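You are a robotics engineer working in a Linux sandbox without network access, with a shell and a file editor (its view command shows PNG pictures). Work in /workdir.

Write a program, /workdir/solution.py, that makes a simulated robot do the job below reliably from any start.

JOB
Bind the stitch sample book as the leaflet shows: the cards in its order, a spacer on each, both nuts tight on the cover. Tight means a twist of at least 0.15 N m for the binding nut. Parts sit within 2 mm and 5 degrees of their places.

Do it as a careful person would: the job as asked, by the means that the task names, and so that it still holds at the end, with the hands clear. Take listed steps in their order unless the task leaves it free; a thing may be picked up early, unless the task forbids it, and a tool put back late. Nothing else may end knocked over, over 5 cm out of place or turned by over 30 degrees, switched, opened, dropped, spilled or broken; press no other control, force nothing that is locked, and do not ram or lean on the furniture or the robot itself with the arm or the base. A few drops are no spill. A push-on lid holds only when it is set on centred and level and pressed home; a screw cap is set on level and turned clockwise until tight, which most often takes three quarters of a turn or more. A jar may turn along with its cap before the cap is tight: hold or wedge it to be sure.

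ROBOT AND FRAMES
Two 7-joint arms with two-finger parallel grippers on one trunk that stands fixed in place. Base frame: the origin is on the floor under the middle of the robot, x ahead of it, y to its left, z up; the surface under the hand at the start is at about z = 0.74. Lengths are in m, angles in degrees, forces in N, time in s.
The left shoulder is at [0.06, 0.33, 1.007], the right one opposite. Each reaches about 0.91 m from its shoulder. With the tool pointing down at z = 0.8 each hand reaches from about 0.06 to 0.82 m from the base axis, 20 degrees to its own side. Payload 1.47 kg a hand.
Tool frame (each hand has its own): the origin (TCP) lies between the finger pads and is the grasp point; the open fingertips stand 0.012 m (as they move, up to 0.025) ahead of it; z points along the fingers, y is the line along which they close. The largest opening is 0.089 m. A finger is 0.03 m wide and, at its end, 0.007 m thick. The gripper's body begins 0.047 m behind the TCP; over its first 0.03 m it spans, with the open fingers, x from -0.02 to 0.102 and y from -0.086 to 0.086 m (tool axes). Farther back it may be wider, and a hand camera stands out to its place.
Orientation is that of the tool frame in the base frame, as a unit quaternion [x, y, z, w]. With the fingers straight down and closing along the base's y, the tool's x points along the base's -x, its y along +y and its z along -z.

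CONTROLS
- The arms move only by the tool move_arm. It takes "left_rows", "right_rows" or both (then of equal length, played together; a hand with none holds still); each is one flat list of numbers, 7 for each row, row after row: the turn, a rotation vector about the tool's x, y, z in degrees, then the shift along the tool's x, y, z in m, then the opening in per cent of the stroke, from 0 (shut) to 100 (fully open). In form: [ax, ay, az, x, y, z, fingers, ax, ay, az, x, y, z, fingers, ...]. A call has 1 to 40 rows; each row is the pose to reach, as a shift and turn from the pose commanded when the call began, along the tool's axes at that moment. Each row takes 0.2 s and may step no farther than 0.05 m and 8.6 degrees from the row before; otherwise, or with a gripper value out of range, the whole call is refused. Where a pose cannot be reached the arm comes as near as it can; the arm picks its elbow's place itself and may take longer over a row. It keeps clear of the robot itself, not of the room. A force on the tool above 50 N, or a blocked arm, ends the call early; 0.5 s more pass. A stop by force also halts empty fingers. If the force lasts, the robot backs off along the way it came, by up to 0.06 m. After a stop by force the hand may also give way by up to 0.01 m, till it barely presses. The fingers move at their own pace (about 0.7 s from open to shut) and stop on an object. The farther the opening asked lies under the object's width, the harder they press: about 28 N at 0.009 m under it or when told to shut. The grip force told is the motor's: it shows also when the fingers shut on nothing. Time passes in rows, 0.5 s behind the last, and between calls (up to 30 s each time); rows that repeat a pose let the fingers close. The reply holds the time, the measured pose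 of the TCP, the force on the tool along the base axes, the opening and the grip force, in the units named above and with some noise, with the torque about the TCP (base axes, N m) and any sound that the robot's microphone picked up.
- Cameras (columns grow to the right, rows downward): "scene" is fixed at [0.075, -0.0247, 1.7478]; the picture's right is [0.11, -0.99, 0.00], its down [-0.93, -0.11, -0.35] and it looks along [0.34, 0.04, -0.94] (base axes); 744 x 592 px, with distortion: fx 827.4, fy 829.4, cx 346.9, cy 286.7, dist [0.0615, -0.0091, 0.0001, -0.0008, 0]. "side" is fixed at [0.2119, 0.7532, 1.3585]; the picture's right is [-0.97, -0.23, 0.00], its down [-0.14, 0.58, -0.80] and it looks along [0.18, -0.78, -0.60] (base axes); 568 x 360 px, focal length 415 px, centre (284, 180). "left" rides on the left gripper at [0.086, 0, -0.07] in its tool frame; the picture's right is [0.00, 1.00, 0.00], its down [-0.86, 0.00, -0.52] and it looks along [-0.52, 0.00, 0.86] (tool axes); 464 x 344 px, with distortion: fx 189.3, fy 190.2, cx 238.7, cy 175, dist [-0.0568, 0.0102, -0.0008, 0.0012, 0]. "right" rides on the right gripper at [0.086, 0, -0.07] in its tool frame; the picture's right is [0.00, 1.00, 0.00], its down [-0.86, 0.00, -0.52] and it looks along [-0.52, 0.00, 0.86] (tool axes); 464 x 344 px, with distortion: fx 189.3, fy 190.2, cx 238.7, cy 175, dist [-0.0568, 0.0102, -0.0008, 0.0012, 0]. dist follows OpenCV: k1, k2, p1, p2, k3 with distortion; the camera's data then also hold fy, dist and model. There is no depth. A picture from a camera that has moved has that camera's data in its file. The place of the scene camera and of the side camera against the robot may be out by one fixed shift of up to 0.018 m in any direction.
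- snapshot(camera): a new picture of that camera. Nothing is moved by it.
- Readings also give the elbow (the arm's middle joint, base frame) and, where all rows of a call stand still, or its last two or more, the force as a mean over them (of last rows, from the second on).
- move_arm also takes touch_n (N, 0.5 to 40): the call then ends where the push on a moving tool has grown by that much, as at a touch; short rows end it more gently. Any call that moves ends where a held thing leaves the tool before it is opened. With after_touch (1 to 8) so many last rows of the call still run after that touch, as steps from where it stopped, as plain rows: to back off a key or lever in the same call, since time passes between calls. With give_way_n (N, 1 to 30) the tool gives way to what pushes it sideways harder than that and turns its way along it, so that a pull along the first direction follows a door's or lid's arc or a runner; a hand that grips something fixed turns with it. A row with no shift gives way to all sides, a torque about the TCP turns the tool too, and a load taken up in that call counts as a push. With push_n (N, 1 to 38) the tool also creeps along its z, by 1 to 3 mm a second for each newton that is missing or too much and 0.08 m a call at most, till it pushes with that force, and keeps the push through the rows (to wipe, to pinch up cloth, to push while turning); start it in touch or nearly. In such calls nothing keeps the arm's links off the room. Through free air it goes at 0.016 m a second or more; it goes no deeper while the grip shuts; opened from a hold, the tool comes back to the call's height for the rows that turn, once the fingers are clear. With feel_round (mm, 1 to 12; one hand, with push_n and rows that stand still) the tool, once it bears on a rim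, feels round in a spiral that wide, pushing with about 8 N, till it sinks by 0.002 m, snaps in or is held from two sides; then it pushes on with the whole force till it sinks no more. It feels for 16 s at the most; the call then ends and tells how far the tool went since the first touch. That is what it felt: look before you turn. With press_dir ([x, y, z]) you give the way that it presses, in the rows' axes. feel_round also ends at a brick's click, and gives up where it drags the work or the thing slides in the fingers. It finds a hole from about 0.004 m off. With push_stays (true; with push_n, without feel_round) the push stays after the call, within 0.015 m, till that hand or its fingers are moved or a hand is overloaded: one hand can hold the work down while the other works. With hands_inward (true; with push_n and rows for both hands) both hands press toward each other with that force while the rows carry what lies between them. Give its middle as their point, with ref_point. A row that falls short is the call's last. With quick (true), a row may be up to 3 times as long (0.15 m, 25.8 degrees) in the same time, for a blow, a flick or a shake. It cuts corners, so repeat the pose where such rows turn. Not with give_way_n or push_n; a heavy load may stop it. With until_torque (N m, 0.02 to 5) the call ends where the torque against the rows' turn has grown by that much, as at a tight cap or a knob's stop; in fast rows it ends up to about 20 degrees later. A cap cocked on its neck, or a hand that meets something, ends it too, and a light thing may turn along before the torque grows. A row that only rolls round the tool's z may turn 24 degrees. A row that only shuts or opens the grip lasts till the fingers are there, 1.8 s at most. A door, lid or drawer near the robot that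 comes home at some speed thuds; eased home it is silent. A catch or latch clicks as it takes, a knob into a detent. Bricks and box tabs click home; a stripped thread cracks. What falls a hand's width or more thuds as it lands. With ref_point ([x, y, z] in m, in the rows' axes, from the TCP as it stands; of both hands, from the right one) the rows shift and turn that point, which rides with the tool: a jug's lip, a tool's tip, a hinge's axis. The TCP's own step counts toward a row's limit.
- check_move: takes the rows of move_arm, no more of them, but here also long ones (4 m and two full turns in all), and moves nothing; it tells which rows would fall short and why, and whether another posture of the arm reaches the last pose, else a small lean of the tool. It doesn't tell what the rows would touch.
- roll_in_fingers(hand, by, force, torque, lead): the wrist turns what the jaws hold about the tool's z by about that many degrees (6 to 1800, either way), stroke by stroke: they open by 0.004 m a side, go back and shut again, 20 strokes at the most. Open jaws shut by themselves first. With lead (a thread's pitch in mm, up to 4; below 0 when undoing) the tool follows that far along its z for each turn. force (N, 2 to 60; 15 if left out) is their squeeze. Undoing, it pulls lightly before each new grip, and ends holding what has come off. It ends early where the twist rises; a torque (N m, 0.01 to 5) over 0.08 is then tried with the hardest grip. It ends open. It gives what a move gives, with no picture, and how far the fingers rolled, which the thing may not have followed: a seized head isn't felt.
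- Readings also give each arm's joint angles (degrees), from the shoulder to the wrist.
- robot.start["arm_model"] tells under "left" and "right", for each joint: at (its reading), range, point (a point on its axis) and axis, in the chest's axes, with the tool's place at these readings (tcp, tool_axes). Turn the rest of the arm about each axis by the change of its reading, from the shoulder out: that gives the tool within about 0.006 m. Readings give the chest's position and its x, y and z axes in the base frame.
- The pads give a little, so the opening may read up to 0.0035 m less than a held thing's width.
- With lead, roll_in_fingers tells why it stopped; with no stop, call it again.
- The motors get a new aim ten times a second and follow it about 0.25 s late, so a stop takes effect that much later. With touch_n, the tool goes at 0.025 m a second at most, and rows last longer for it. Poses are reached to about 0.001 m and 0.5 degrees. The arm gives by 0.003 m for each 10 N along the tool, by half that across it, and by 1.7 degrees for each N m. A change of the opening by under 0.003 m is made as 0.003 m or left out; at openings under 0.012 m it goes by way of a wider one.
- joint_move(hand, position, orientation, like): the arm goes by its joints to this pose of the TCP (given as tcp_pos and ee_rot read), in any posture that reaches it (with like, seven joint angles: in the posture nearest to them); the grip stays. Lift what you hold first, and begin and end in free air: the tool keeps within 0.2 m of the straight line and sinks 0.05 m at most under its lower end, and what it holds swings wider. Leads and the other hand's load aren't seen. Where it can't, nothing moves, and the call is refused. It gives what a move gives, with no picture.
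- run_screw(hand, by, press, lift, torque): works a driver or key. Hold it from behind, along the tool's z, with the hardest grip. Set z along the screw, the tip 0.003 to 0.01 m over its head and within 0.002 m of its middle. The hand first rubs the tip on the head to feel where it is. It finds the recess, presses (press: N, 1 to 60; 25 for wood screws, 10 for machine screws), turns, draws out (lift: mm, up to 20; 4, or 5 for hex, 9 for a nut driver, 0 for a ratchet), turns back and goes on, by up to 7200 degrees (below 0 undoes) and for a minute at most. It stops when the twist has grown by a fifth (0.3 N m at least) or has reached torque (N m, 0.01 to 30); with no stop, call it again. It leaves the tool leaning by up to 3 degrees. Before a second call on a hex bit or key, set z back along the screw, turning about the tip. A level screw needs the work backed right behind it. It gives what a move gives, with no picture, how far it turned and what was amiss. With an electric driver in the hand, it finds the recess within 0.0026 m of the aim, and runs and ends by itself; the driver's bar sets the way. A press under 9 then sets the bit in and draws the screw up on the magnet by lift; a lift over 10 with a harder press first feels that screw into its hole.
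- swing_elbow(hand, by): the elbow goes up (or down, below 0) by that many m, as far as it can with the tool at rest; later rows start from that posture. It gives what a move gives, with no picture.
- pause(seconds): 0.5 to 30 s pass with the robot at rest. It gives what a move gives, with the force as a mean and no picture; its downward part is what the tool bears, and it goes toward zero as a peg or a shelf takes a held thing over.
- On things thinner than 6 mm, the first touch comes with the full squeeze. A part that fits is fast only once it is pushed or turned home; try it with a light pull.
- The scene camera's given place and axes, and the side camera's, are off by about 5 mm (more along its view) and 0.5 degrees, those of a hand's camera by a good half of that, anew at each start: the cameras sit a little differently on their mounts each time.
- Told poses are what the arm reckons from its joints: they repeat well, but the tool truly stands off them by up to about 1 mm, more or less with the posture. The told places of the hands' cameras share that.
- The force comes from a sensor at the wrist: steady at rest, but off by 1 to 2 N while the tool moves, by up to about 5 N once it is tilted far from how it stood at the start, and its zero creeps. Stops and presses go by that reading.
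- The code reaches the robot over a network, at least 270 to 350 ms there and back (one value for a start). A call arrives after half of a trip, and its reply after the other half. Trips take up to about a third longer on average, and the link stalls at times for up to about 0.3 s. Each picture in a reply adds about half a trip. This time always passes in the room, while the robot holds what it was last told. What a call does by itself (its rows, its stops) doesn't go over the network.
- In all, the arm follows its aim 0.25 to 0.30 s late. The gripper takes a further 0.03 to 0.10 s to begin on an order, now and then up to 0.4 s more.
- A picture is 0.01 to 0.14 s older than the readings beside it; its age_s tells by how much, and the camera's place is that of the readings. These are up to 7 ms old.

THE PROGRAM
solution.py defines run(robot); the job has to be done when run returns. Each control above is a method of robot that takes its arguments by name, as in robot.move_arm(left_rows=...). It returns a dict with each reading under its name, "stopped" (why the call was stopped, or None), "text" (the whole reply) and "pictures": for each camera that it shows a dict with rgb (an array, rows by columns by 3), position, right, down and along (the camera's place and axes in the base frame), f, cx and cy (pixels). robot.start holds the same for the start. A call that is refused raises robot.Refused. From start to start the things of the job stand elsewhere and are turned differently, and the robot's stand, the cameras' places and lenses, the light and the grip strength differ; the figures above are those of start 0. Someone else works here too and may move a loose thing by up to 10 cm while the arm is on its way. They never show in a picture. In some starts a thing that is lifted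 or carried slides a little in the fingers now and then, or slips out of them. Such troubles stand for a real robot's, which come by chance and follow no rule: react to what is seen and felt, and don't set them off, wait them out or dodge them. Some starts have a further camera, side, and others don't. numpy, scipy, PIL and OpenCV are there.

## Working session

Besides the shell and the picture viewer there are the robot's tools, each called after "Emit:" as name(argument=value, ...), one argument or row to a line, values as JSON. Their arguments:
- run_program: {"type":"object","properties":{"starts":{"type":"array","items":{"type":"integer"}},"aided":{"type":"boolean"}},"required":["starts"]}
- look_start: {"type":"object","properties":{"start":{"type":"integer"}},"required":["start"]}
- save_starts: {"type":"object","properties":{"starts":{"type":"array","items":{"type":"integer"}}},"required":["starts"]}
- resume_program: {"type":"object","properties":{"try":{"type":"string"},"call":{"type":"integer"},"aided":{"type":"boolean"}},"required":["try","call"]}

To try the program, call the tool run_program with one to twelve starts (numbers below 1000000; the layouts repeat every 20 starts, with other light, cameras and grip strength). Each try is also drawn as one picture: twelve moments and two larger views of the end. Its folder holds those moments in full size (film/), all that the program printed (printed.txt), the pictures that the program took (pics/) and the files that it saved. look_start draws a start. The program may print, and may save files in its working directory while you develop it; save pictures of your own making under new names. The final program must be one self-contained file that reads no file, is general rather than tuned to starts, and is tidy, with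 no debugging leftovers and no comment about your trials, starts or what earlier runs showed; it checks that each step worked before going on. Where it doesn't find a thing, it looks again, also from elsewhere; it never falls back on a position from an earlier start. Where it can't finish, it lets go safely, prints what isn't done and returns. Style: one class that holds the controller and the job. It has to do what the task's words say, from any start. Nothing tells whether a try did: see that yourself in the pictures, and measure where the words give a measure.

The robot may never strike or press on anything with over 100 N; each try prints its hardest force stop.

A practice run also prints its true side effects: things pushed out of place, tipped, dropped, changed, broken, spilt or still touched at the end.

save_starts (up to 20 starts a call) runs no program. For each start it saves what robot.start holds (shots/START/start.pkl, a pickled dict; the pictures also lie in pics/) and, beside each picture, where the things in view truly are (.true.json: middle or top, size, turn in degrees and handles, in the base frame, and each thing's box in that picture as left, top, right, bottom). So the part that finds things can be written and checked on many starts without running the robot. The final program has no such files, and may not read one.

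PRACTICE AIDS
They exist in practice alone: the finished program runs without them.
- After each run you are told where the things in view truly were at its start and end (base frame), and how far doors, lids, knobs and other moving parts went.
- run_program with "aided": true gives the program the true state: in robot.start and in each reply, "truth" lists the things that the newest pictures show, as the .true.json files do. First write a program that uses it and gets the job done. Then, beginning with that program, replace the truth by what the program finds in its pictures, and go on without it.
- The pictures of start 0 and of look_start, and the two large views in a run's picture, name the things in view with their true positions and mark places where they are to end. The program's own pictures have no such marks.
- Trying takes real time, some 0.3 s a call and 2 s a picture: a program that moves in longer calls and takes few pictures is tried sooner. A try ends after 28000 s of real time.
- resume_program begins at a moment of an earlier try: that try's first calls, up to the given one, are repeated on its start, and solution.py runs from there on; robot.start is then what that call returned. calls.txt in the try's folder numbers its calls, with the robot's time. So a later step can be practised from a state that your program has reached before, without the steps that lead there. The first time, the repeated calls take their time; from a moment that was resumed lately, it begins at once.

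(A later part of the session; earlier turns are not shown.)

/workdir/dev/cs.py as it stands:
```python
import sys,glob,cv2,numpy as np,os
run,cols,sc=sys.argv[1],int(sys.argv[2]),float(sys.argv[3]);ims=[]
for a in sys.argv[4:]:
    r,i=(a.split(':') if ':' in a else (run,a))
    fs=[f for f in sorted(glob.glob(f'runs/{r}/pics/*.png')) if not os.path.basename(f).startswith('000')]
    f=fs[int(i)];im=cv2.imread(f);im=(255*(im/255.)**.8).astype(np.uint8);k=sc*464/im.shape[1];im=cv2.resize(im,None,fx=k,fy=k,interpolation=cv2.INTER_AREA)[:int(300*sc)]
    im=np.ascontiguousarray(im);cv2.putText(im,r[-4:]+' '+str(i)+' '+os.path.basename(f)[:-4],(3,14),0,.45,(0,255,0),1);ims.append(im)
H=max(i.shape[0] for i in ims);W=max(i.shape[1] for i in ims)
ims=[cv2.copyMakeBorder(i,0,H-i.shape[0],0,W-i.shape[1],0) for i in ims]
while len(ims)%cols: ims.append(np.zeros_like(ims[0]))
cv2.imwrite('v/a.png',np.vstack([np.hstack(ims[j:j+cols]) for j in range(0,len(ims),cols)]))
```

View /workdir/v/s3312.png

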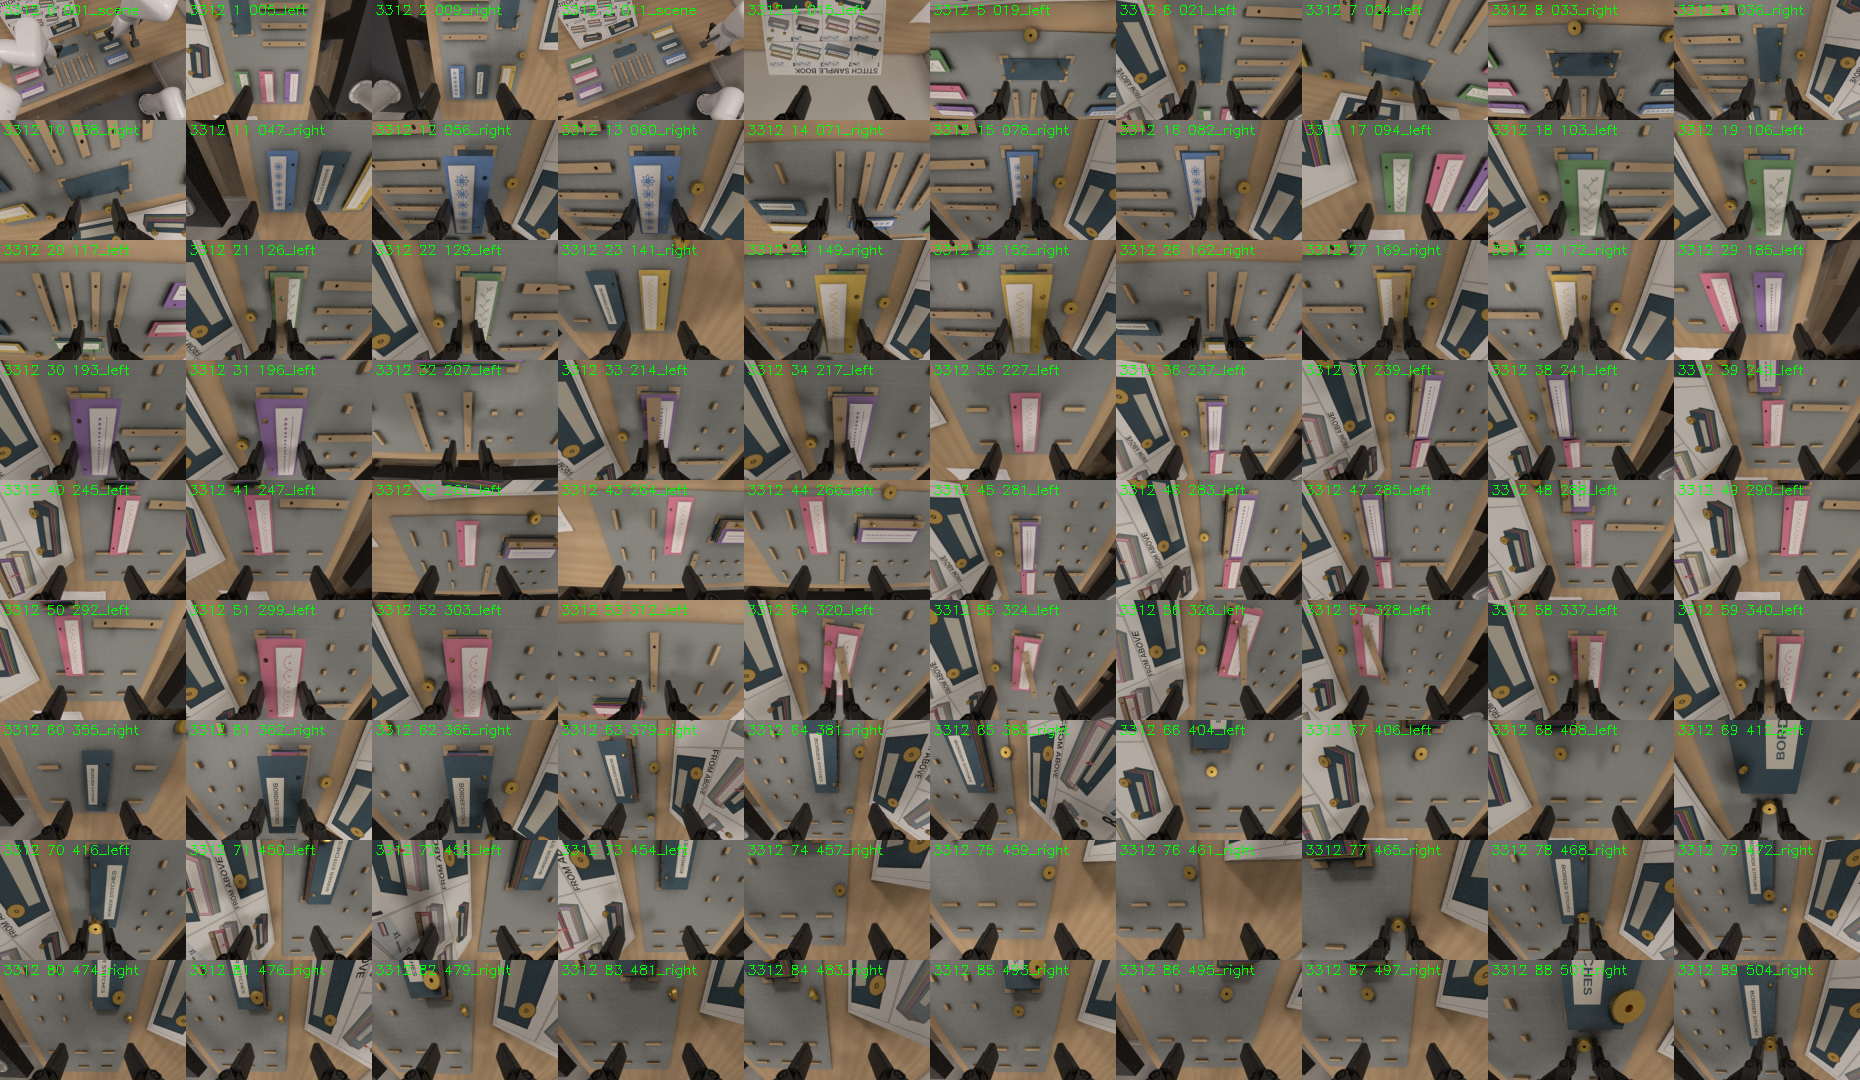

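View /workdir/v/s3306.png

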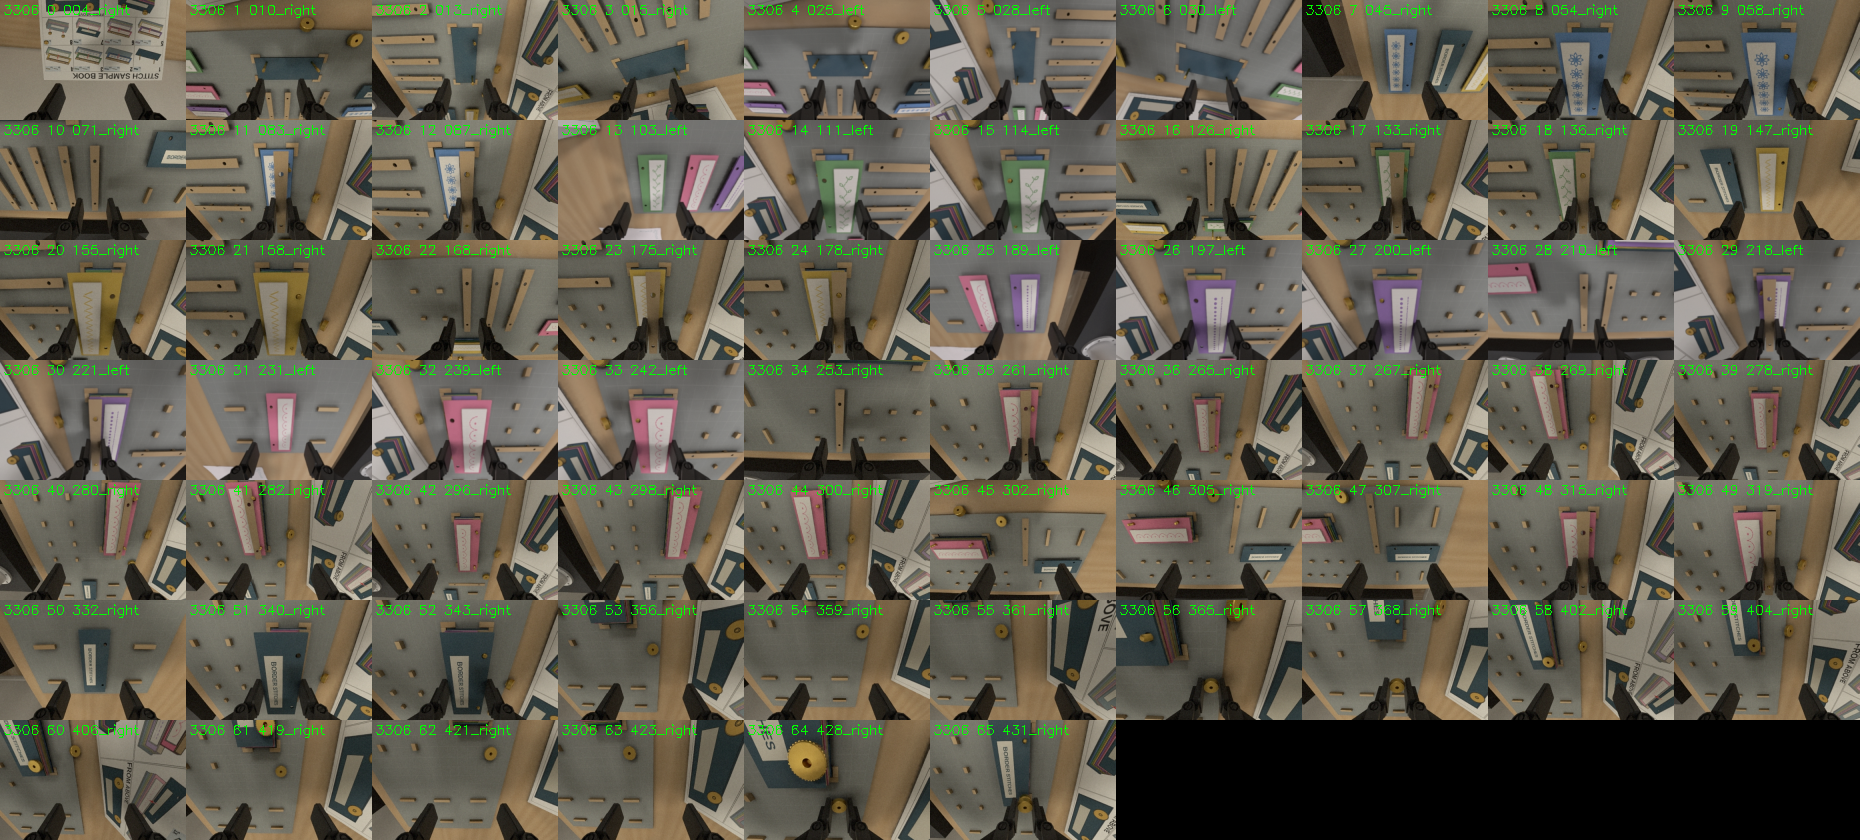

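View /workdir/v/s3305.png

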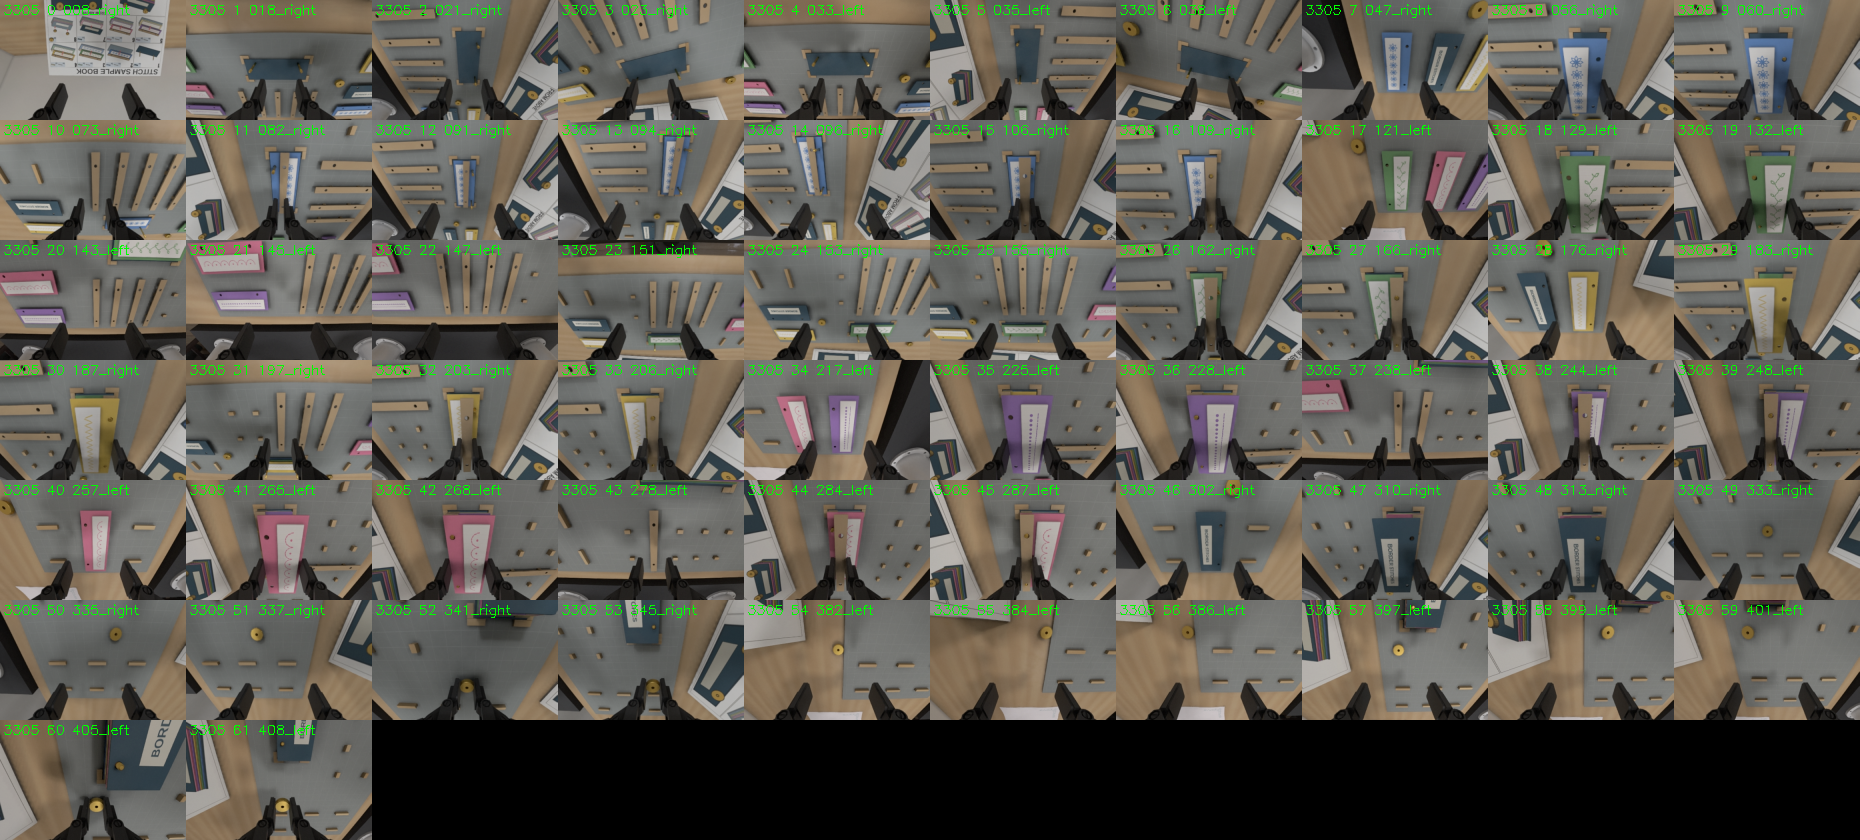

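View /workdir/runs/036_start3309/film.png

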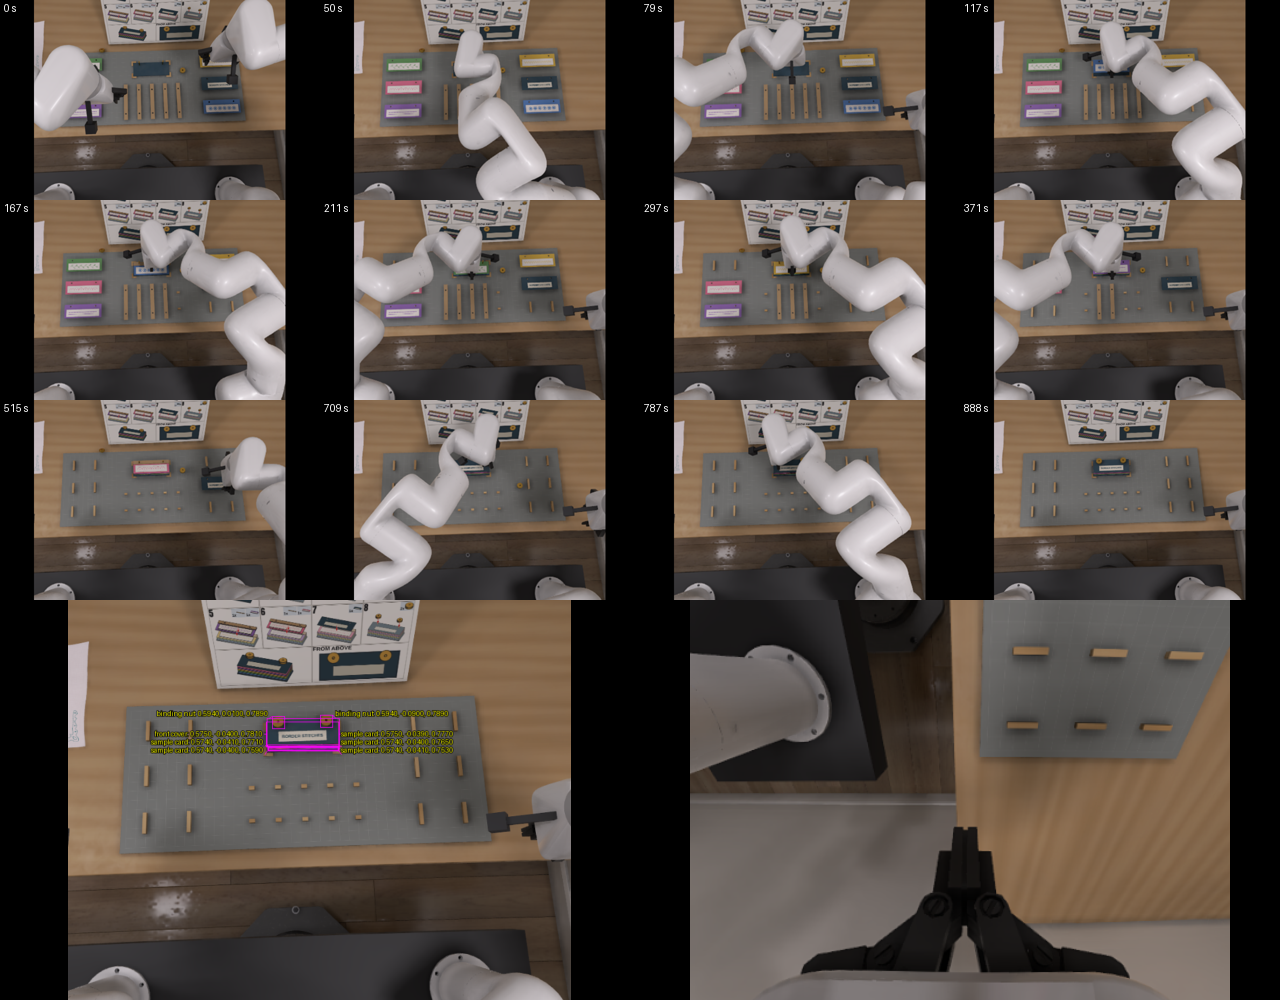

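```bash
cd /workdir && n() { echo $(( $(ls runs/036_start$1/pics | grep png | grep -vc ^000) - 1 )); }
a() { for s in "$@"; do for i in $(seq 7 $(n $s)); do echo 036_start$s:$i; done; done; }
python3 dev/cs.py x 11 0.38 $(a 3307 3308) && cp v/a.png v/t1.png
python3 dev/cs.py x 11 0.38 $(a 3309 3310) && cp v/a.png v/t2.png
python3 dev/cs.py x 11 0.38 $(a 3311 3317) && cp v/a.png v/t3.png
python3 dev/cs.py x 11 0.38 $(a 3315 2317) && cp v/a.png v/t4.png
python3 - <<'EOF'
import cv2,glob,os
f=[f for f in sorted(glob.glob('runs/036_start3306/pics/*.png')) if not os.path.basename(f).startswith('000')][0]
im=cv2.rotate(cv2.imread(f)[:215,90:390],cv2.ROTATE_180);cv2.imwrite('v/l.png',cv2.resize(im,None,fx=3,fy=3,interpolation=cv2.INTER_CUBIC))
EOF
```

```text
(no output)
```

View /workdir/v/t1.png

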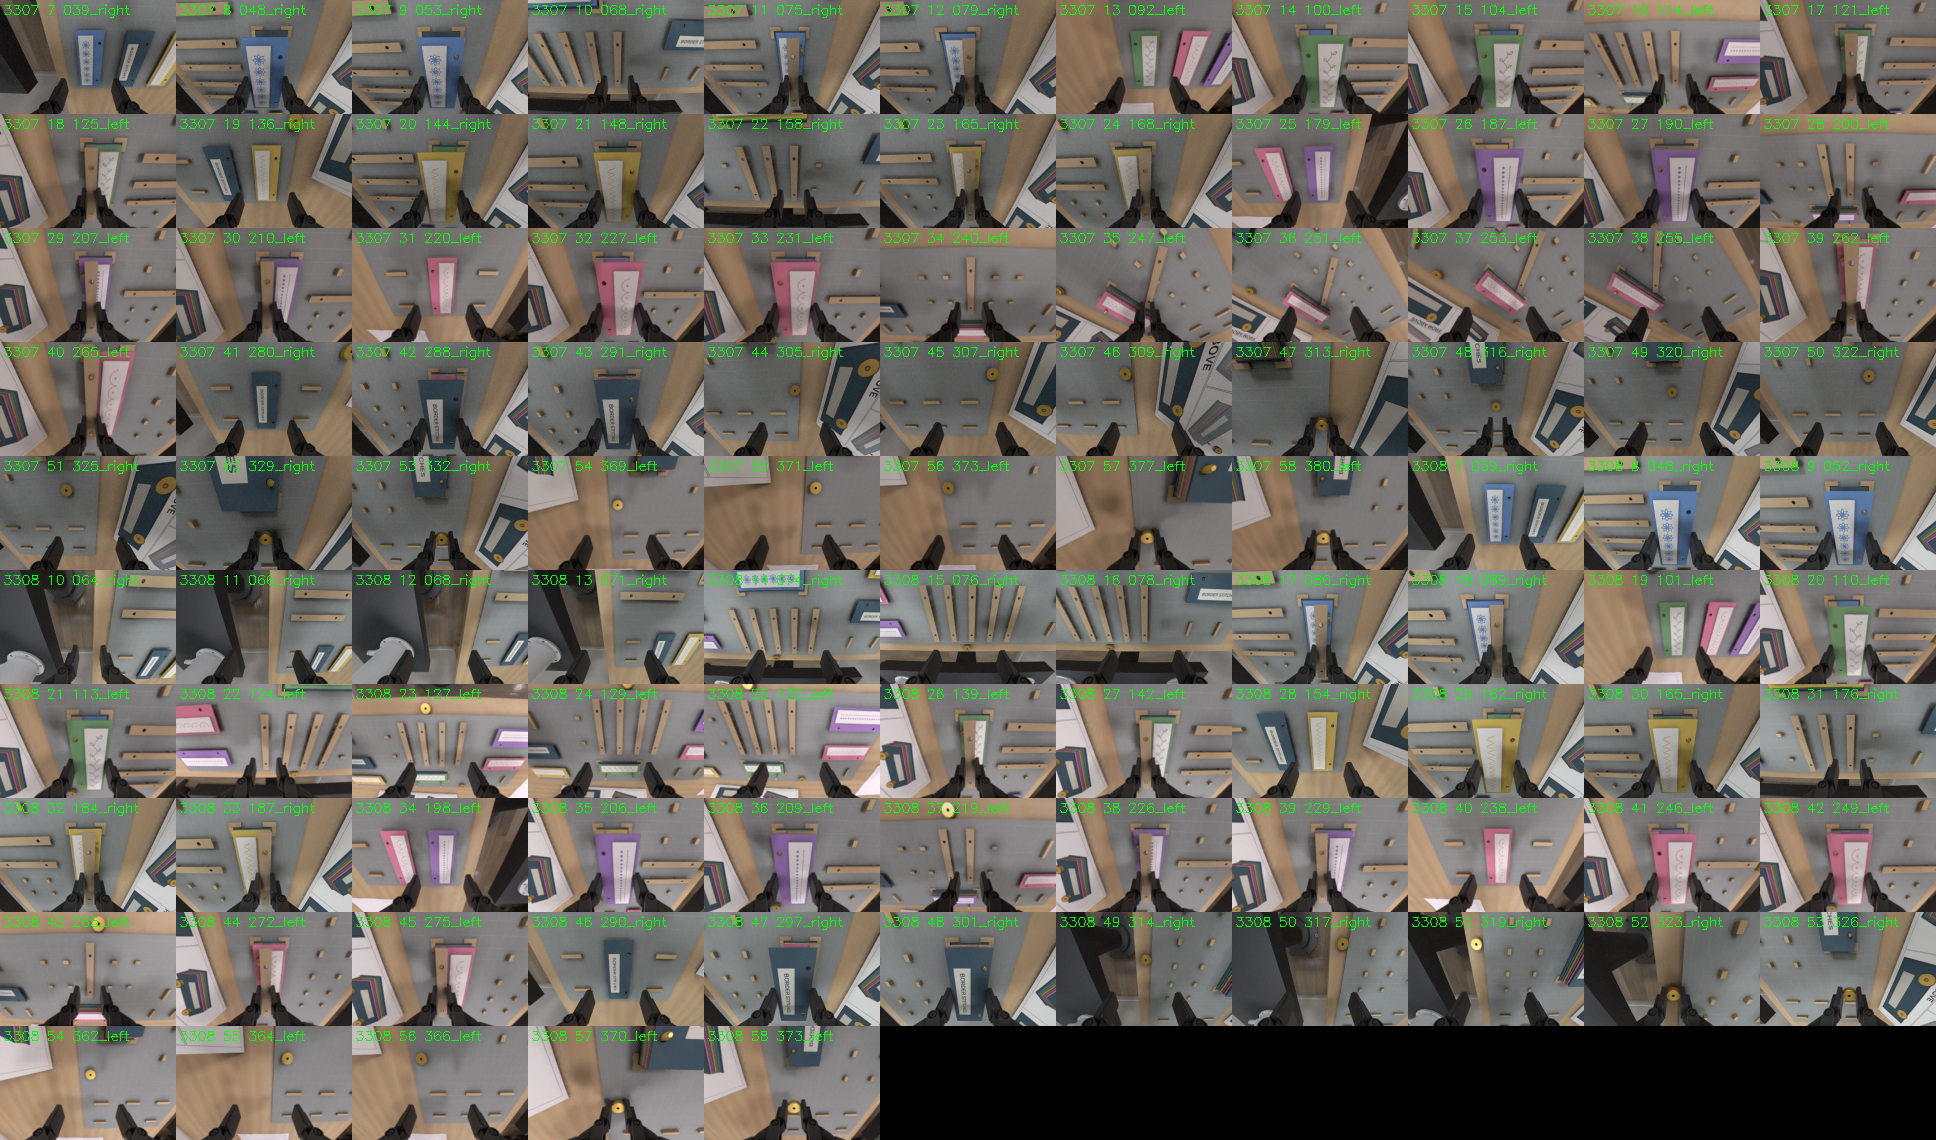

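View /workdir/v/t2.png

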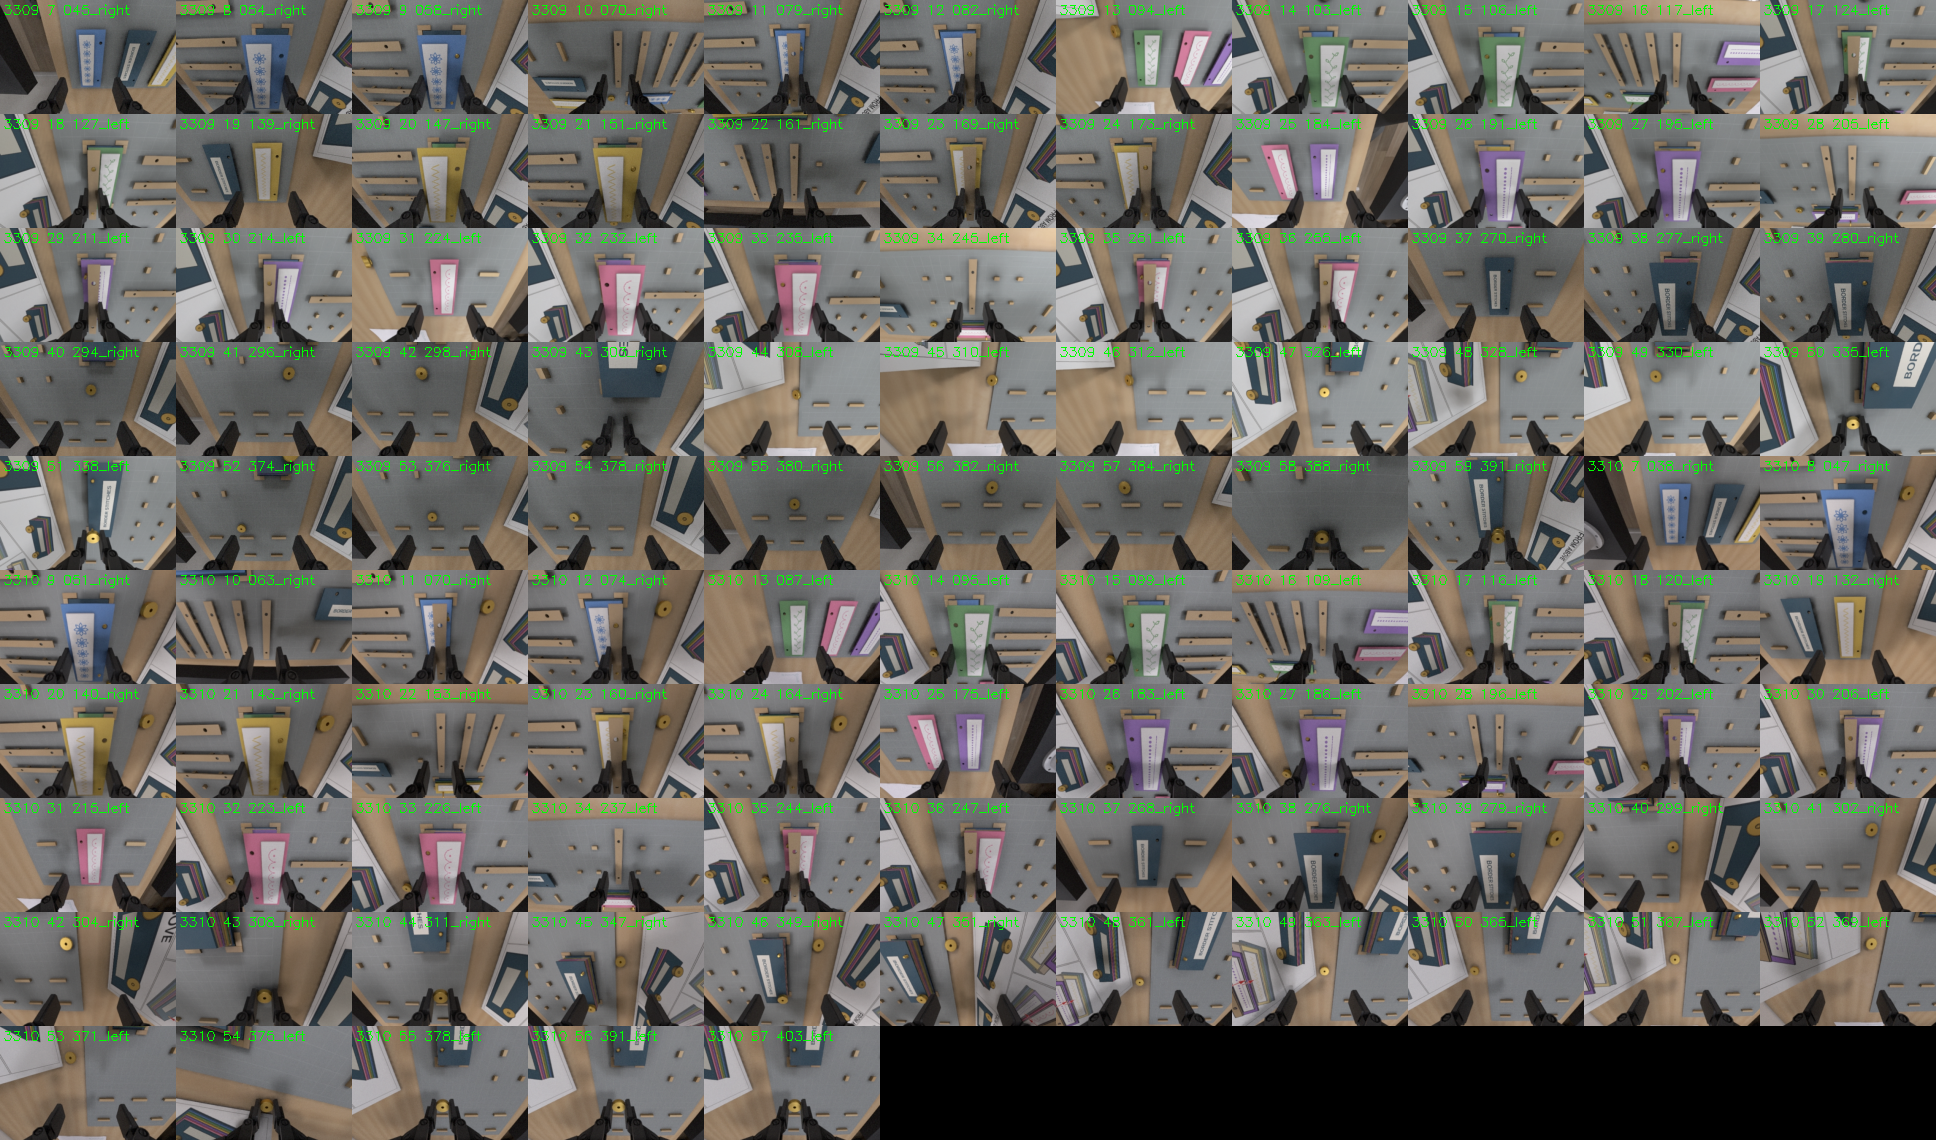

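View /workdir/v/t3.png

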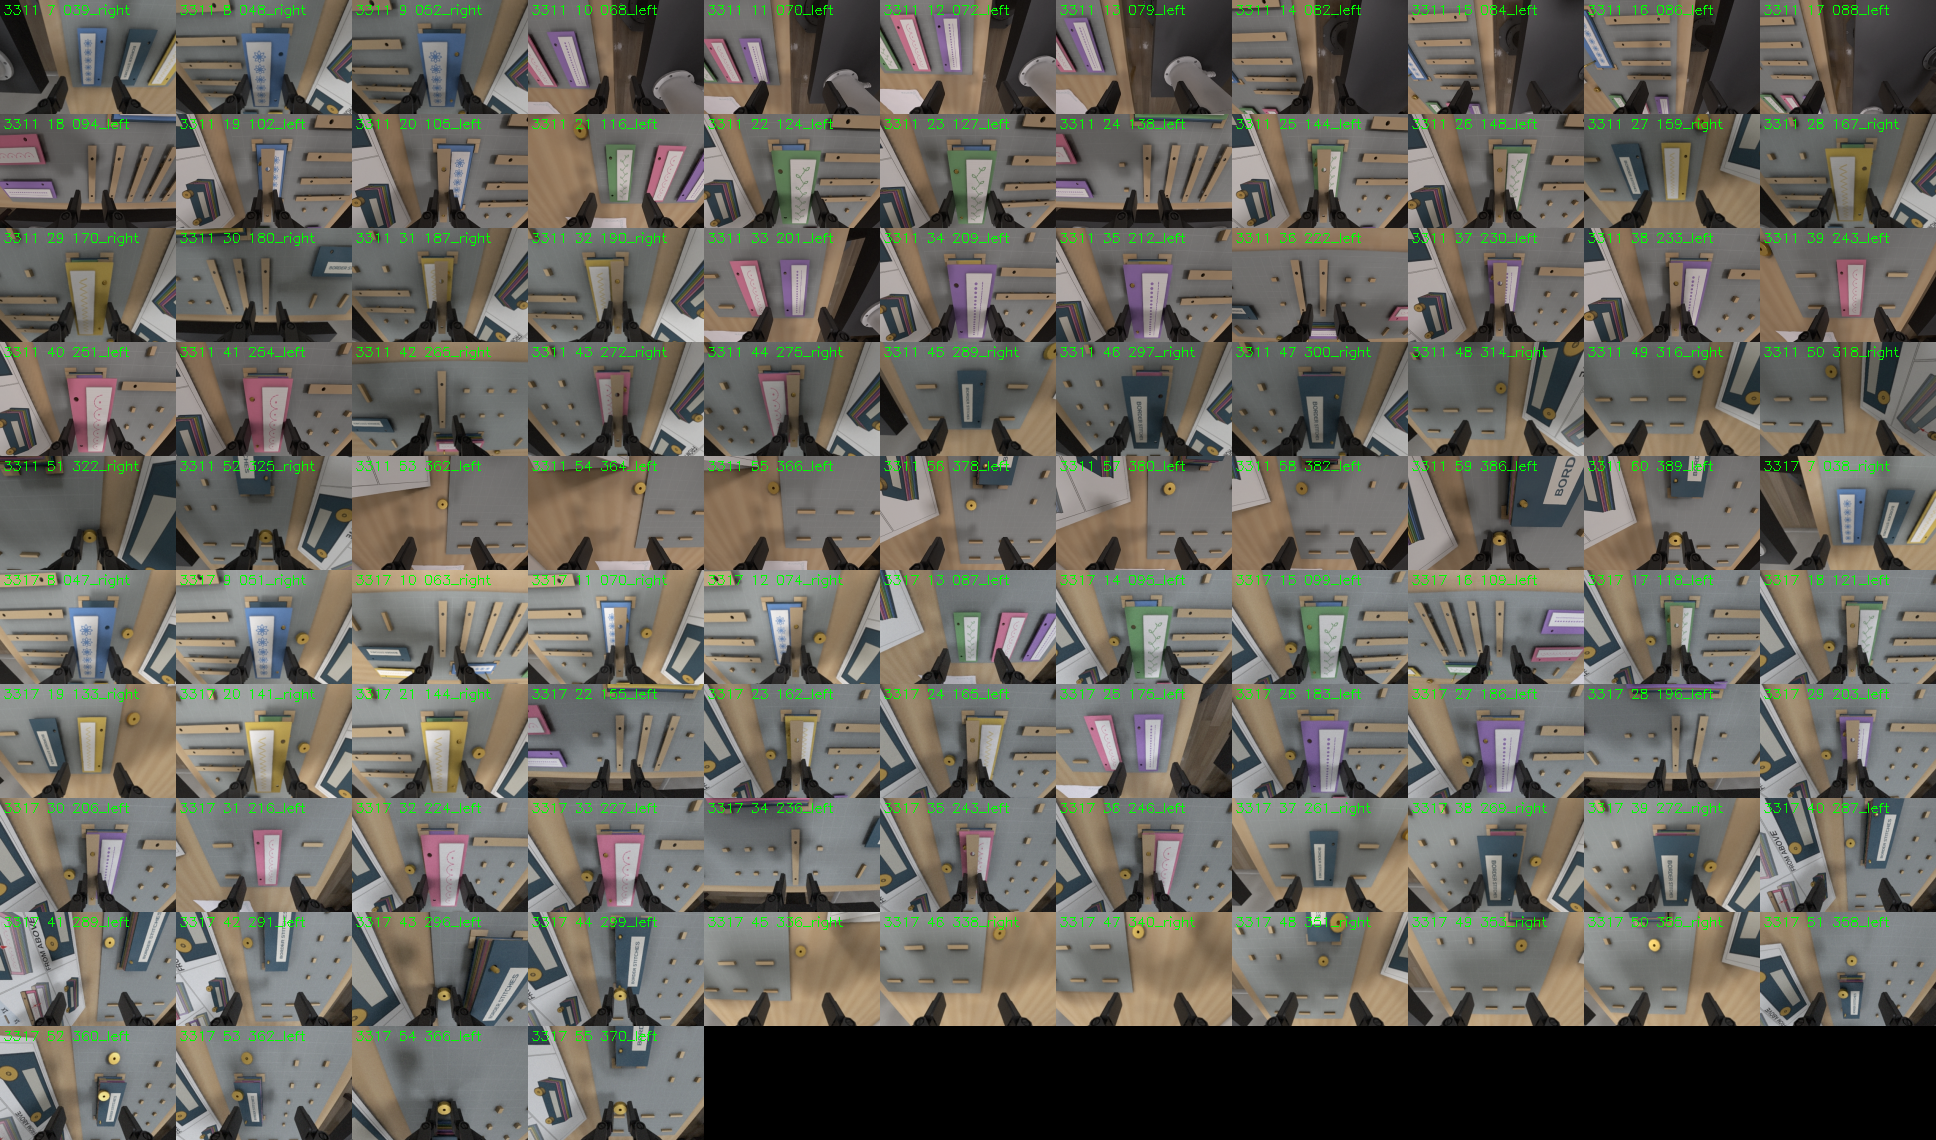

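View /workdir/v/t4.png

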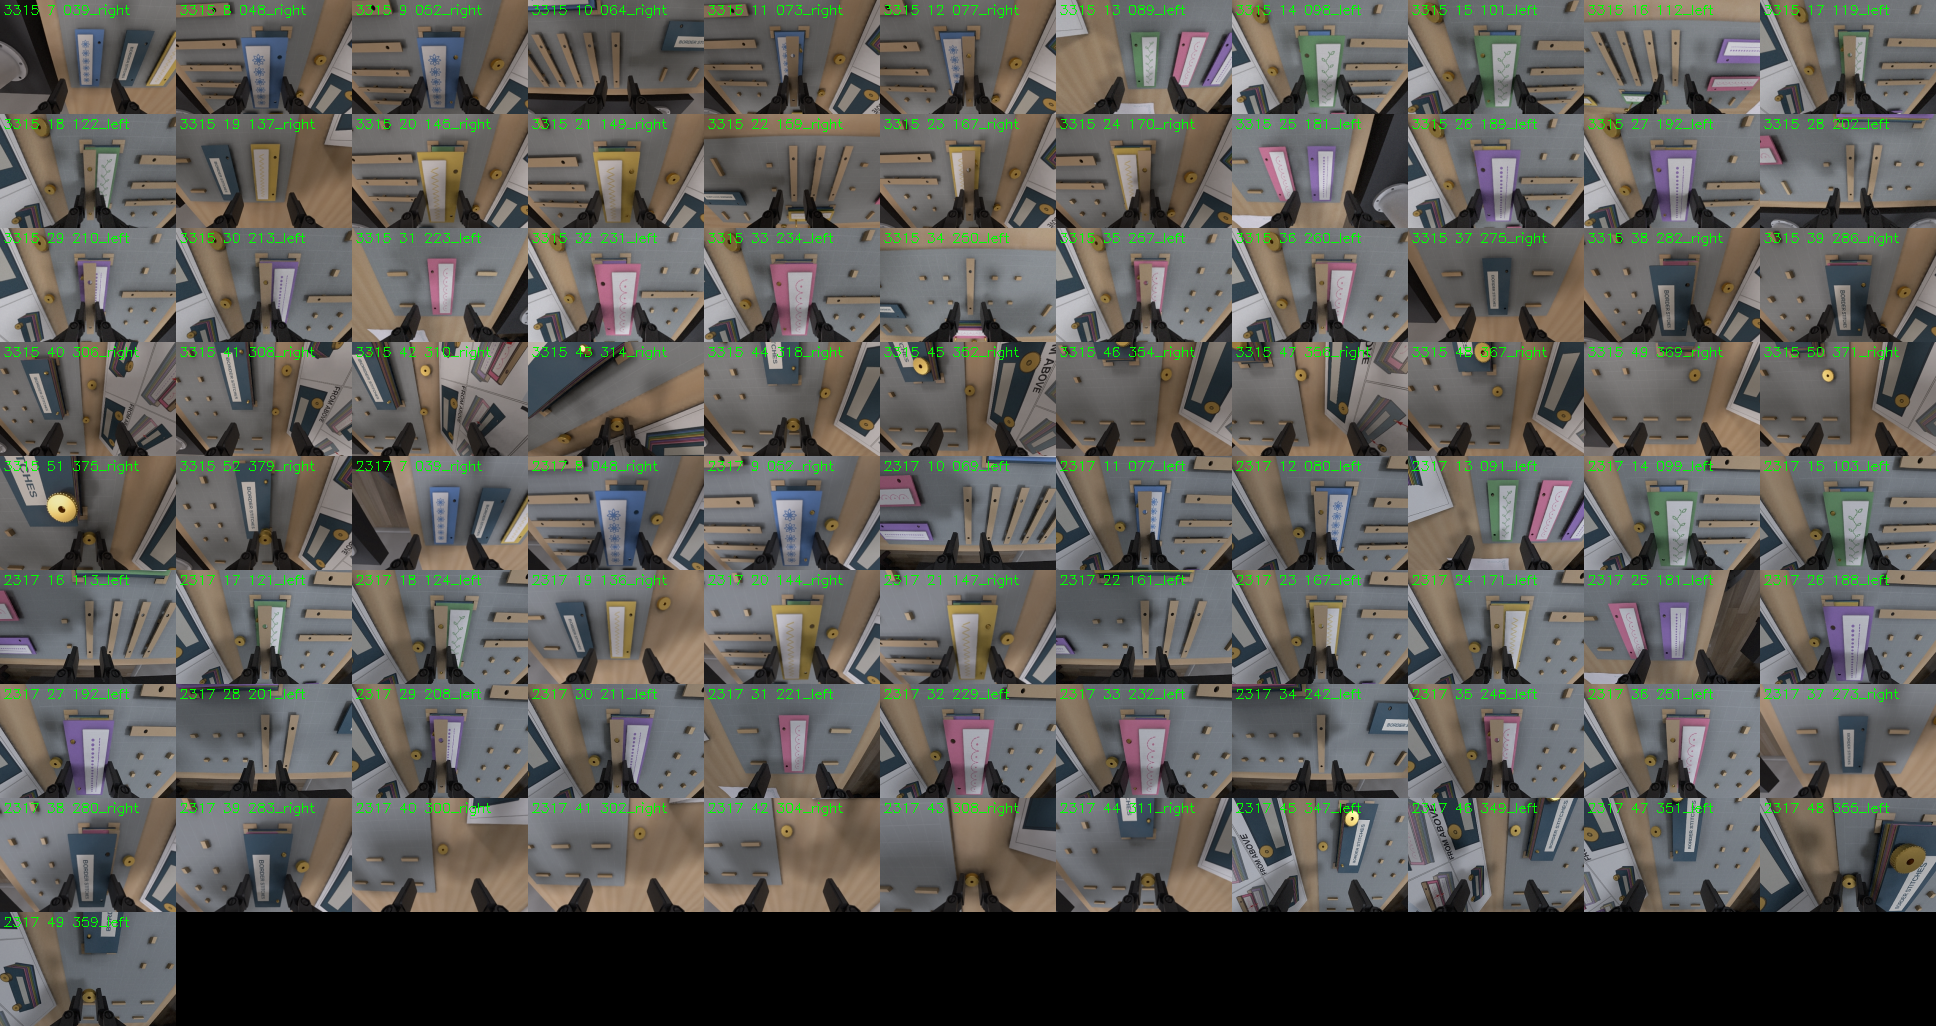

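View /workdir/v/l.png

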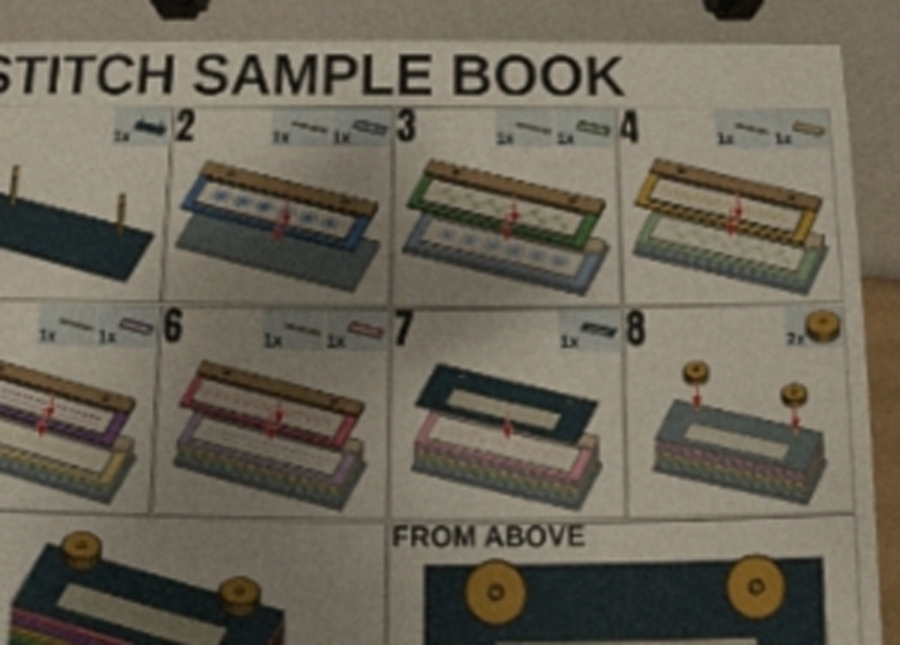

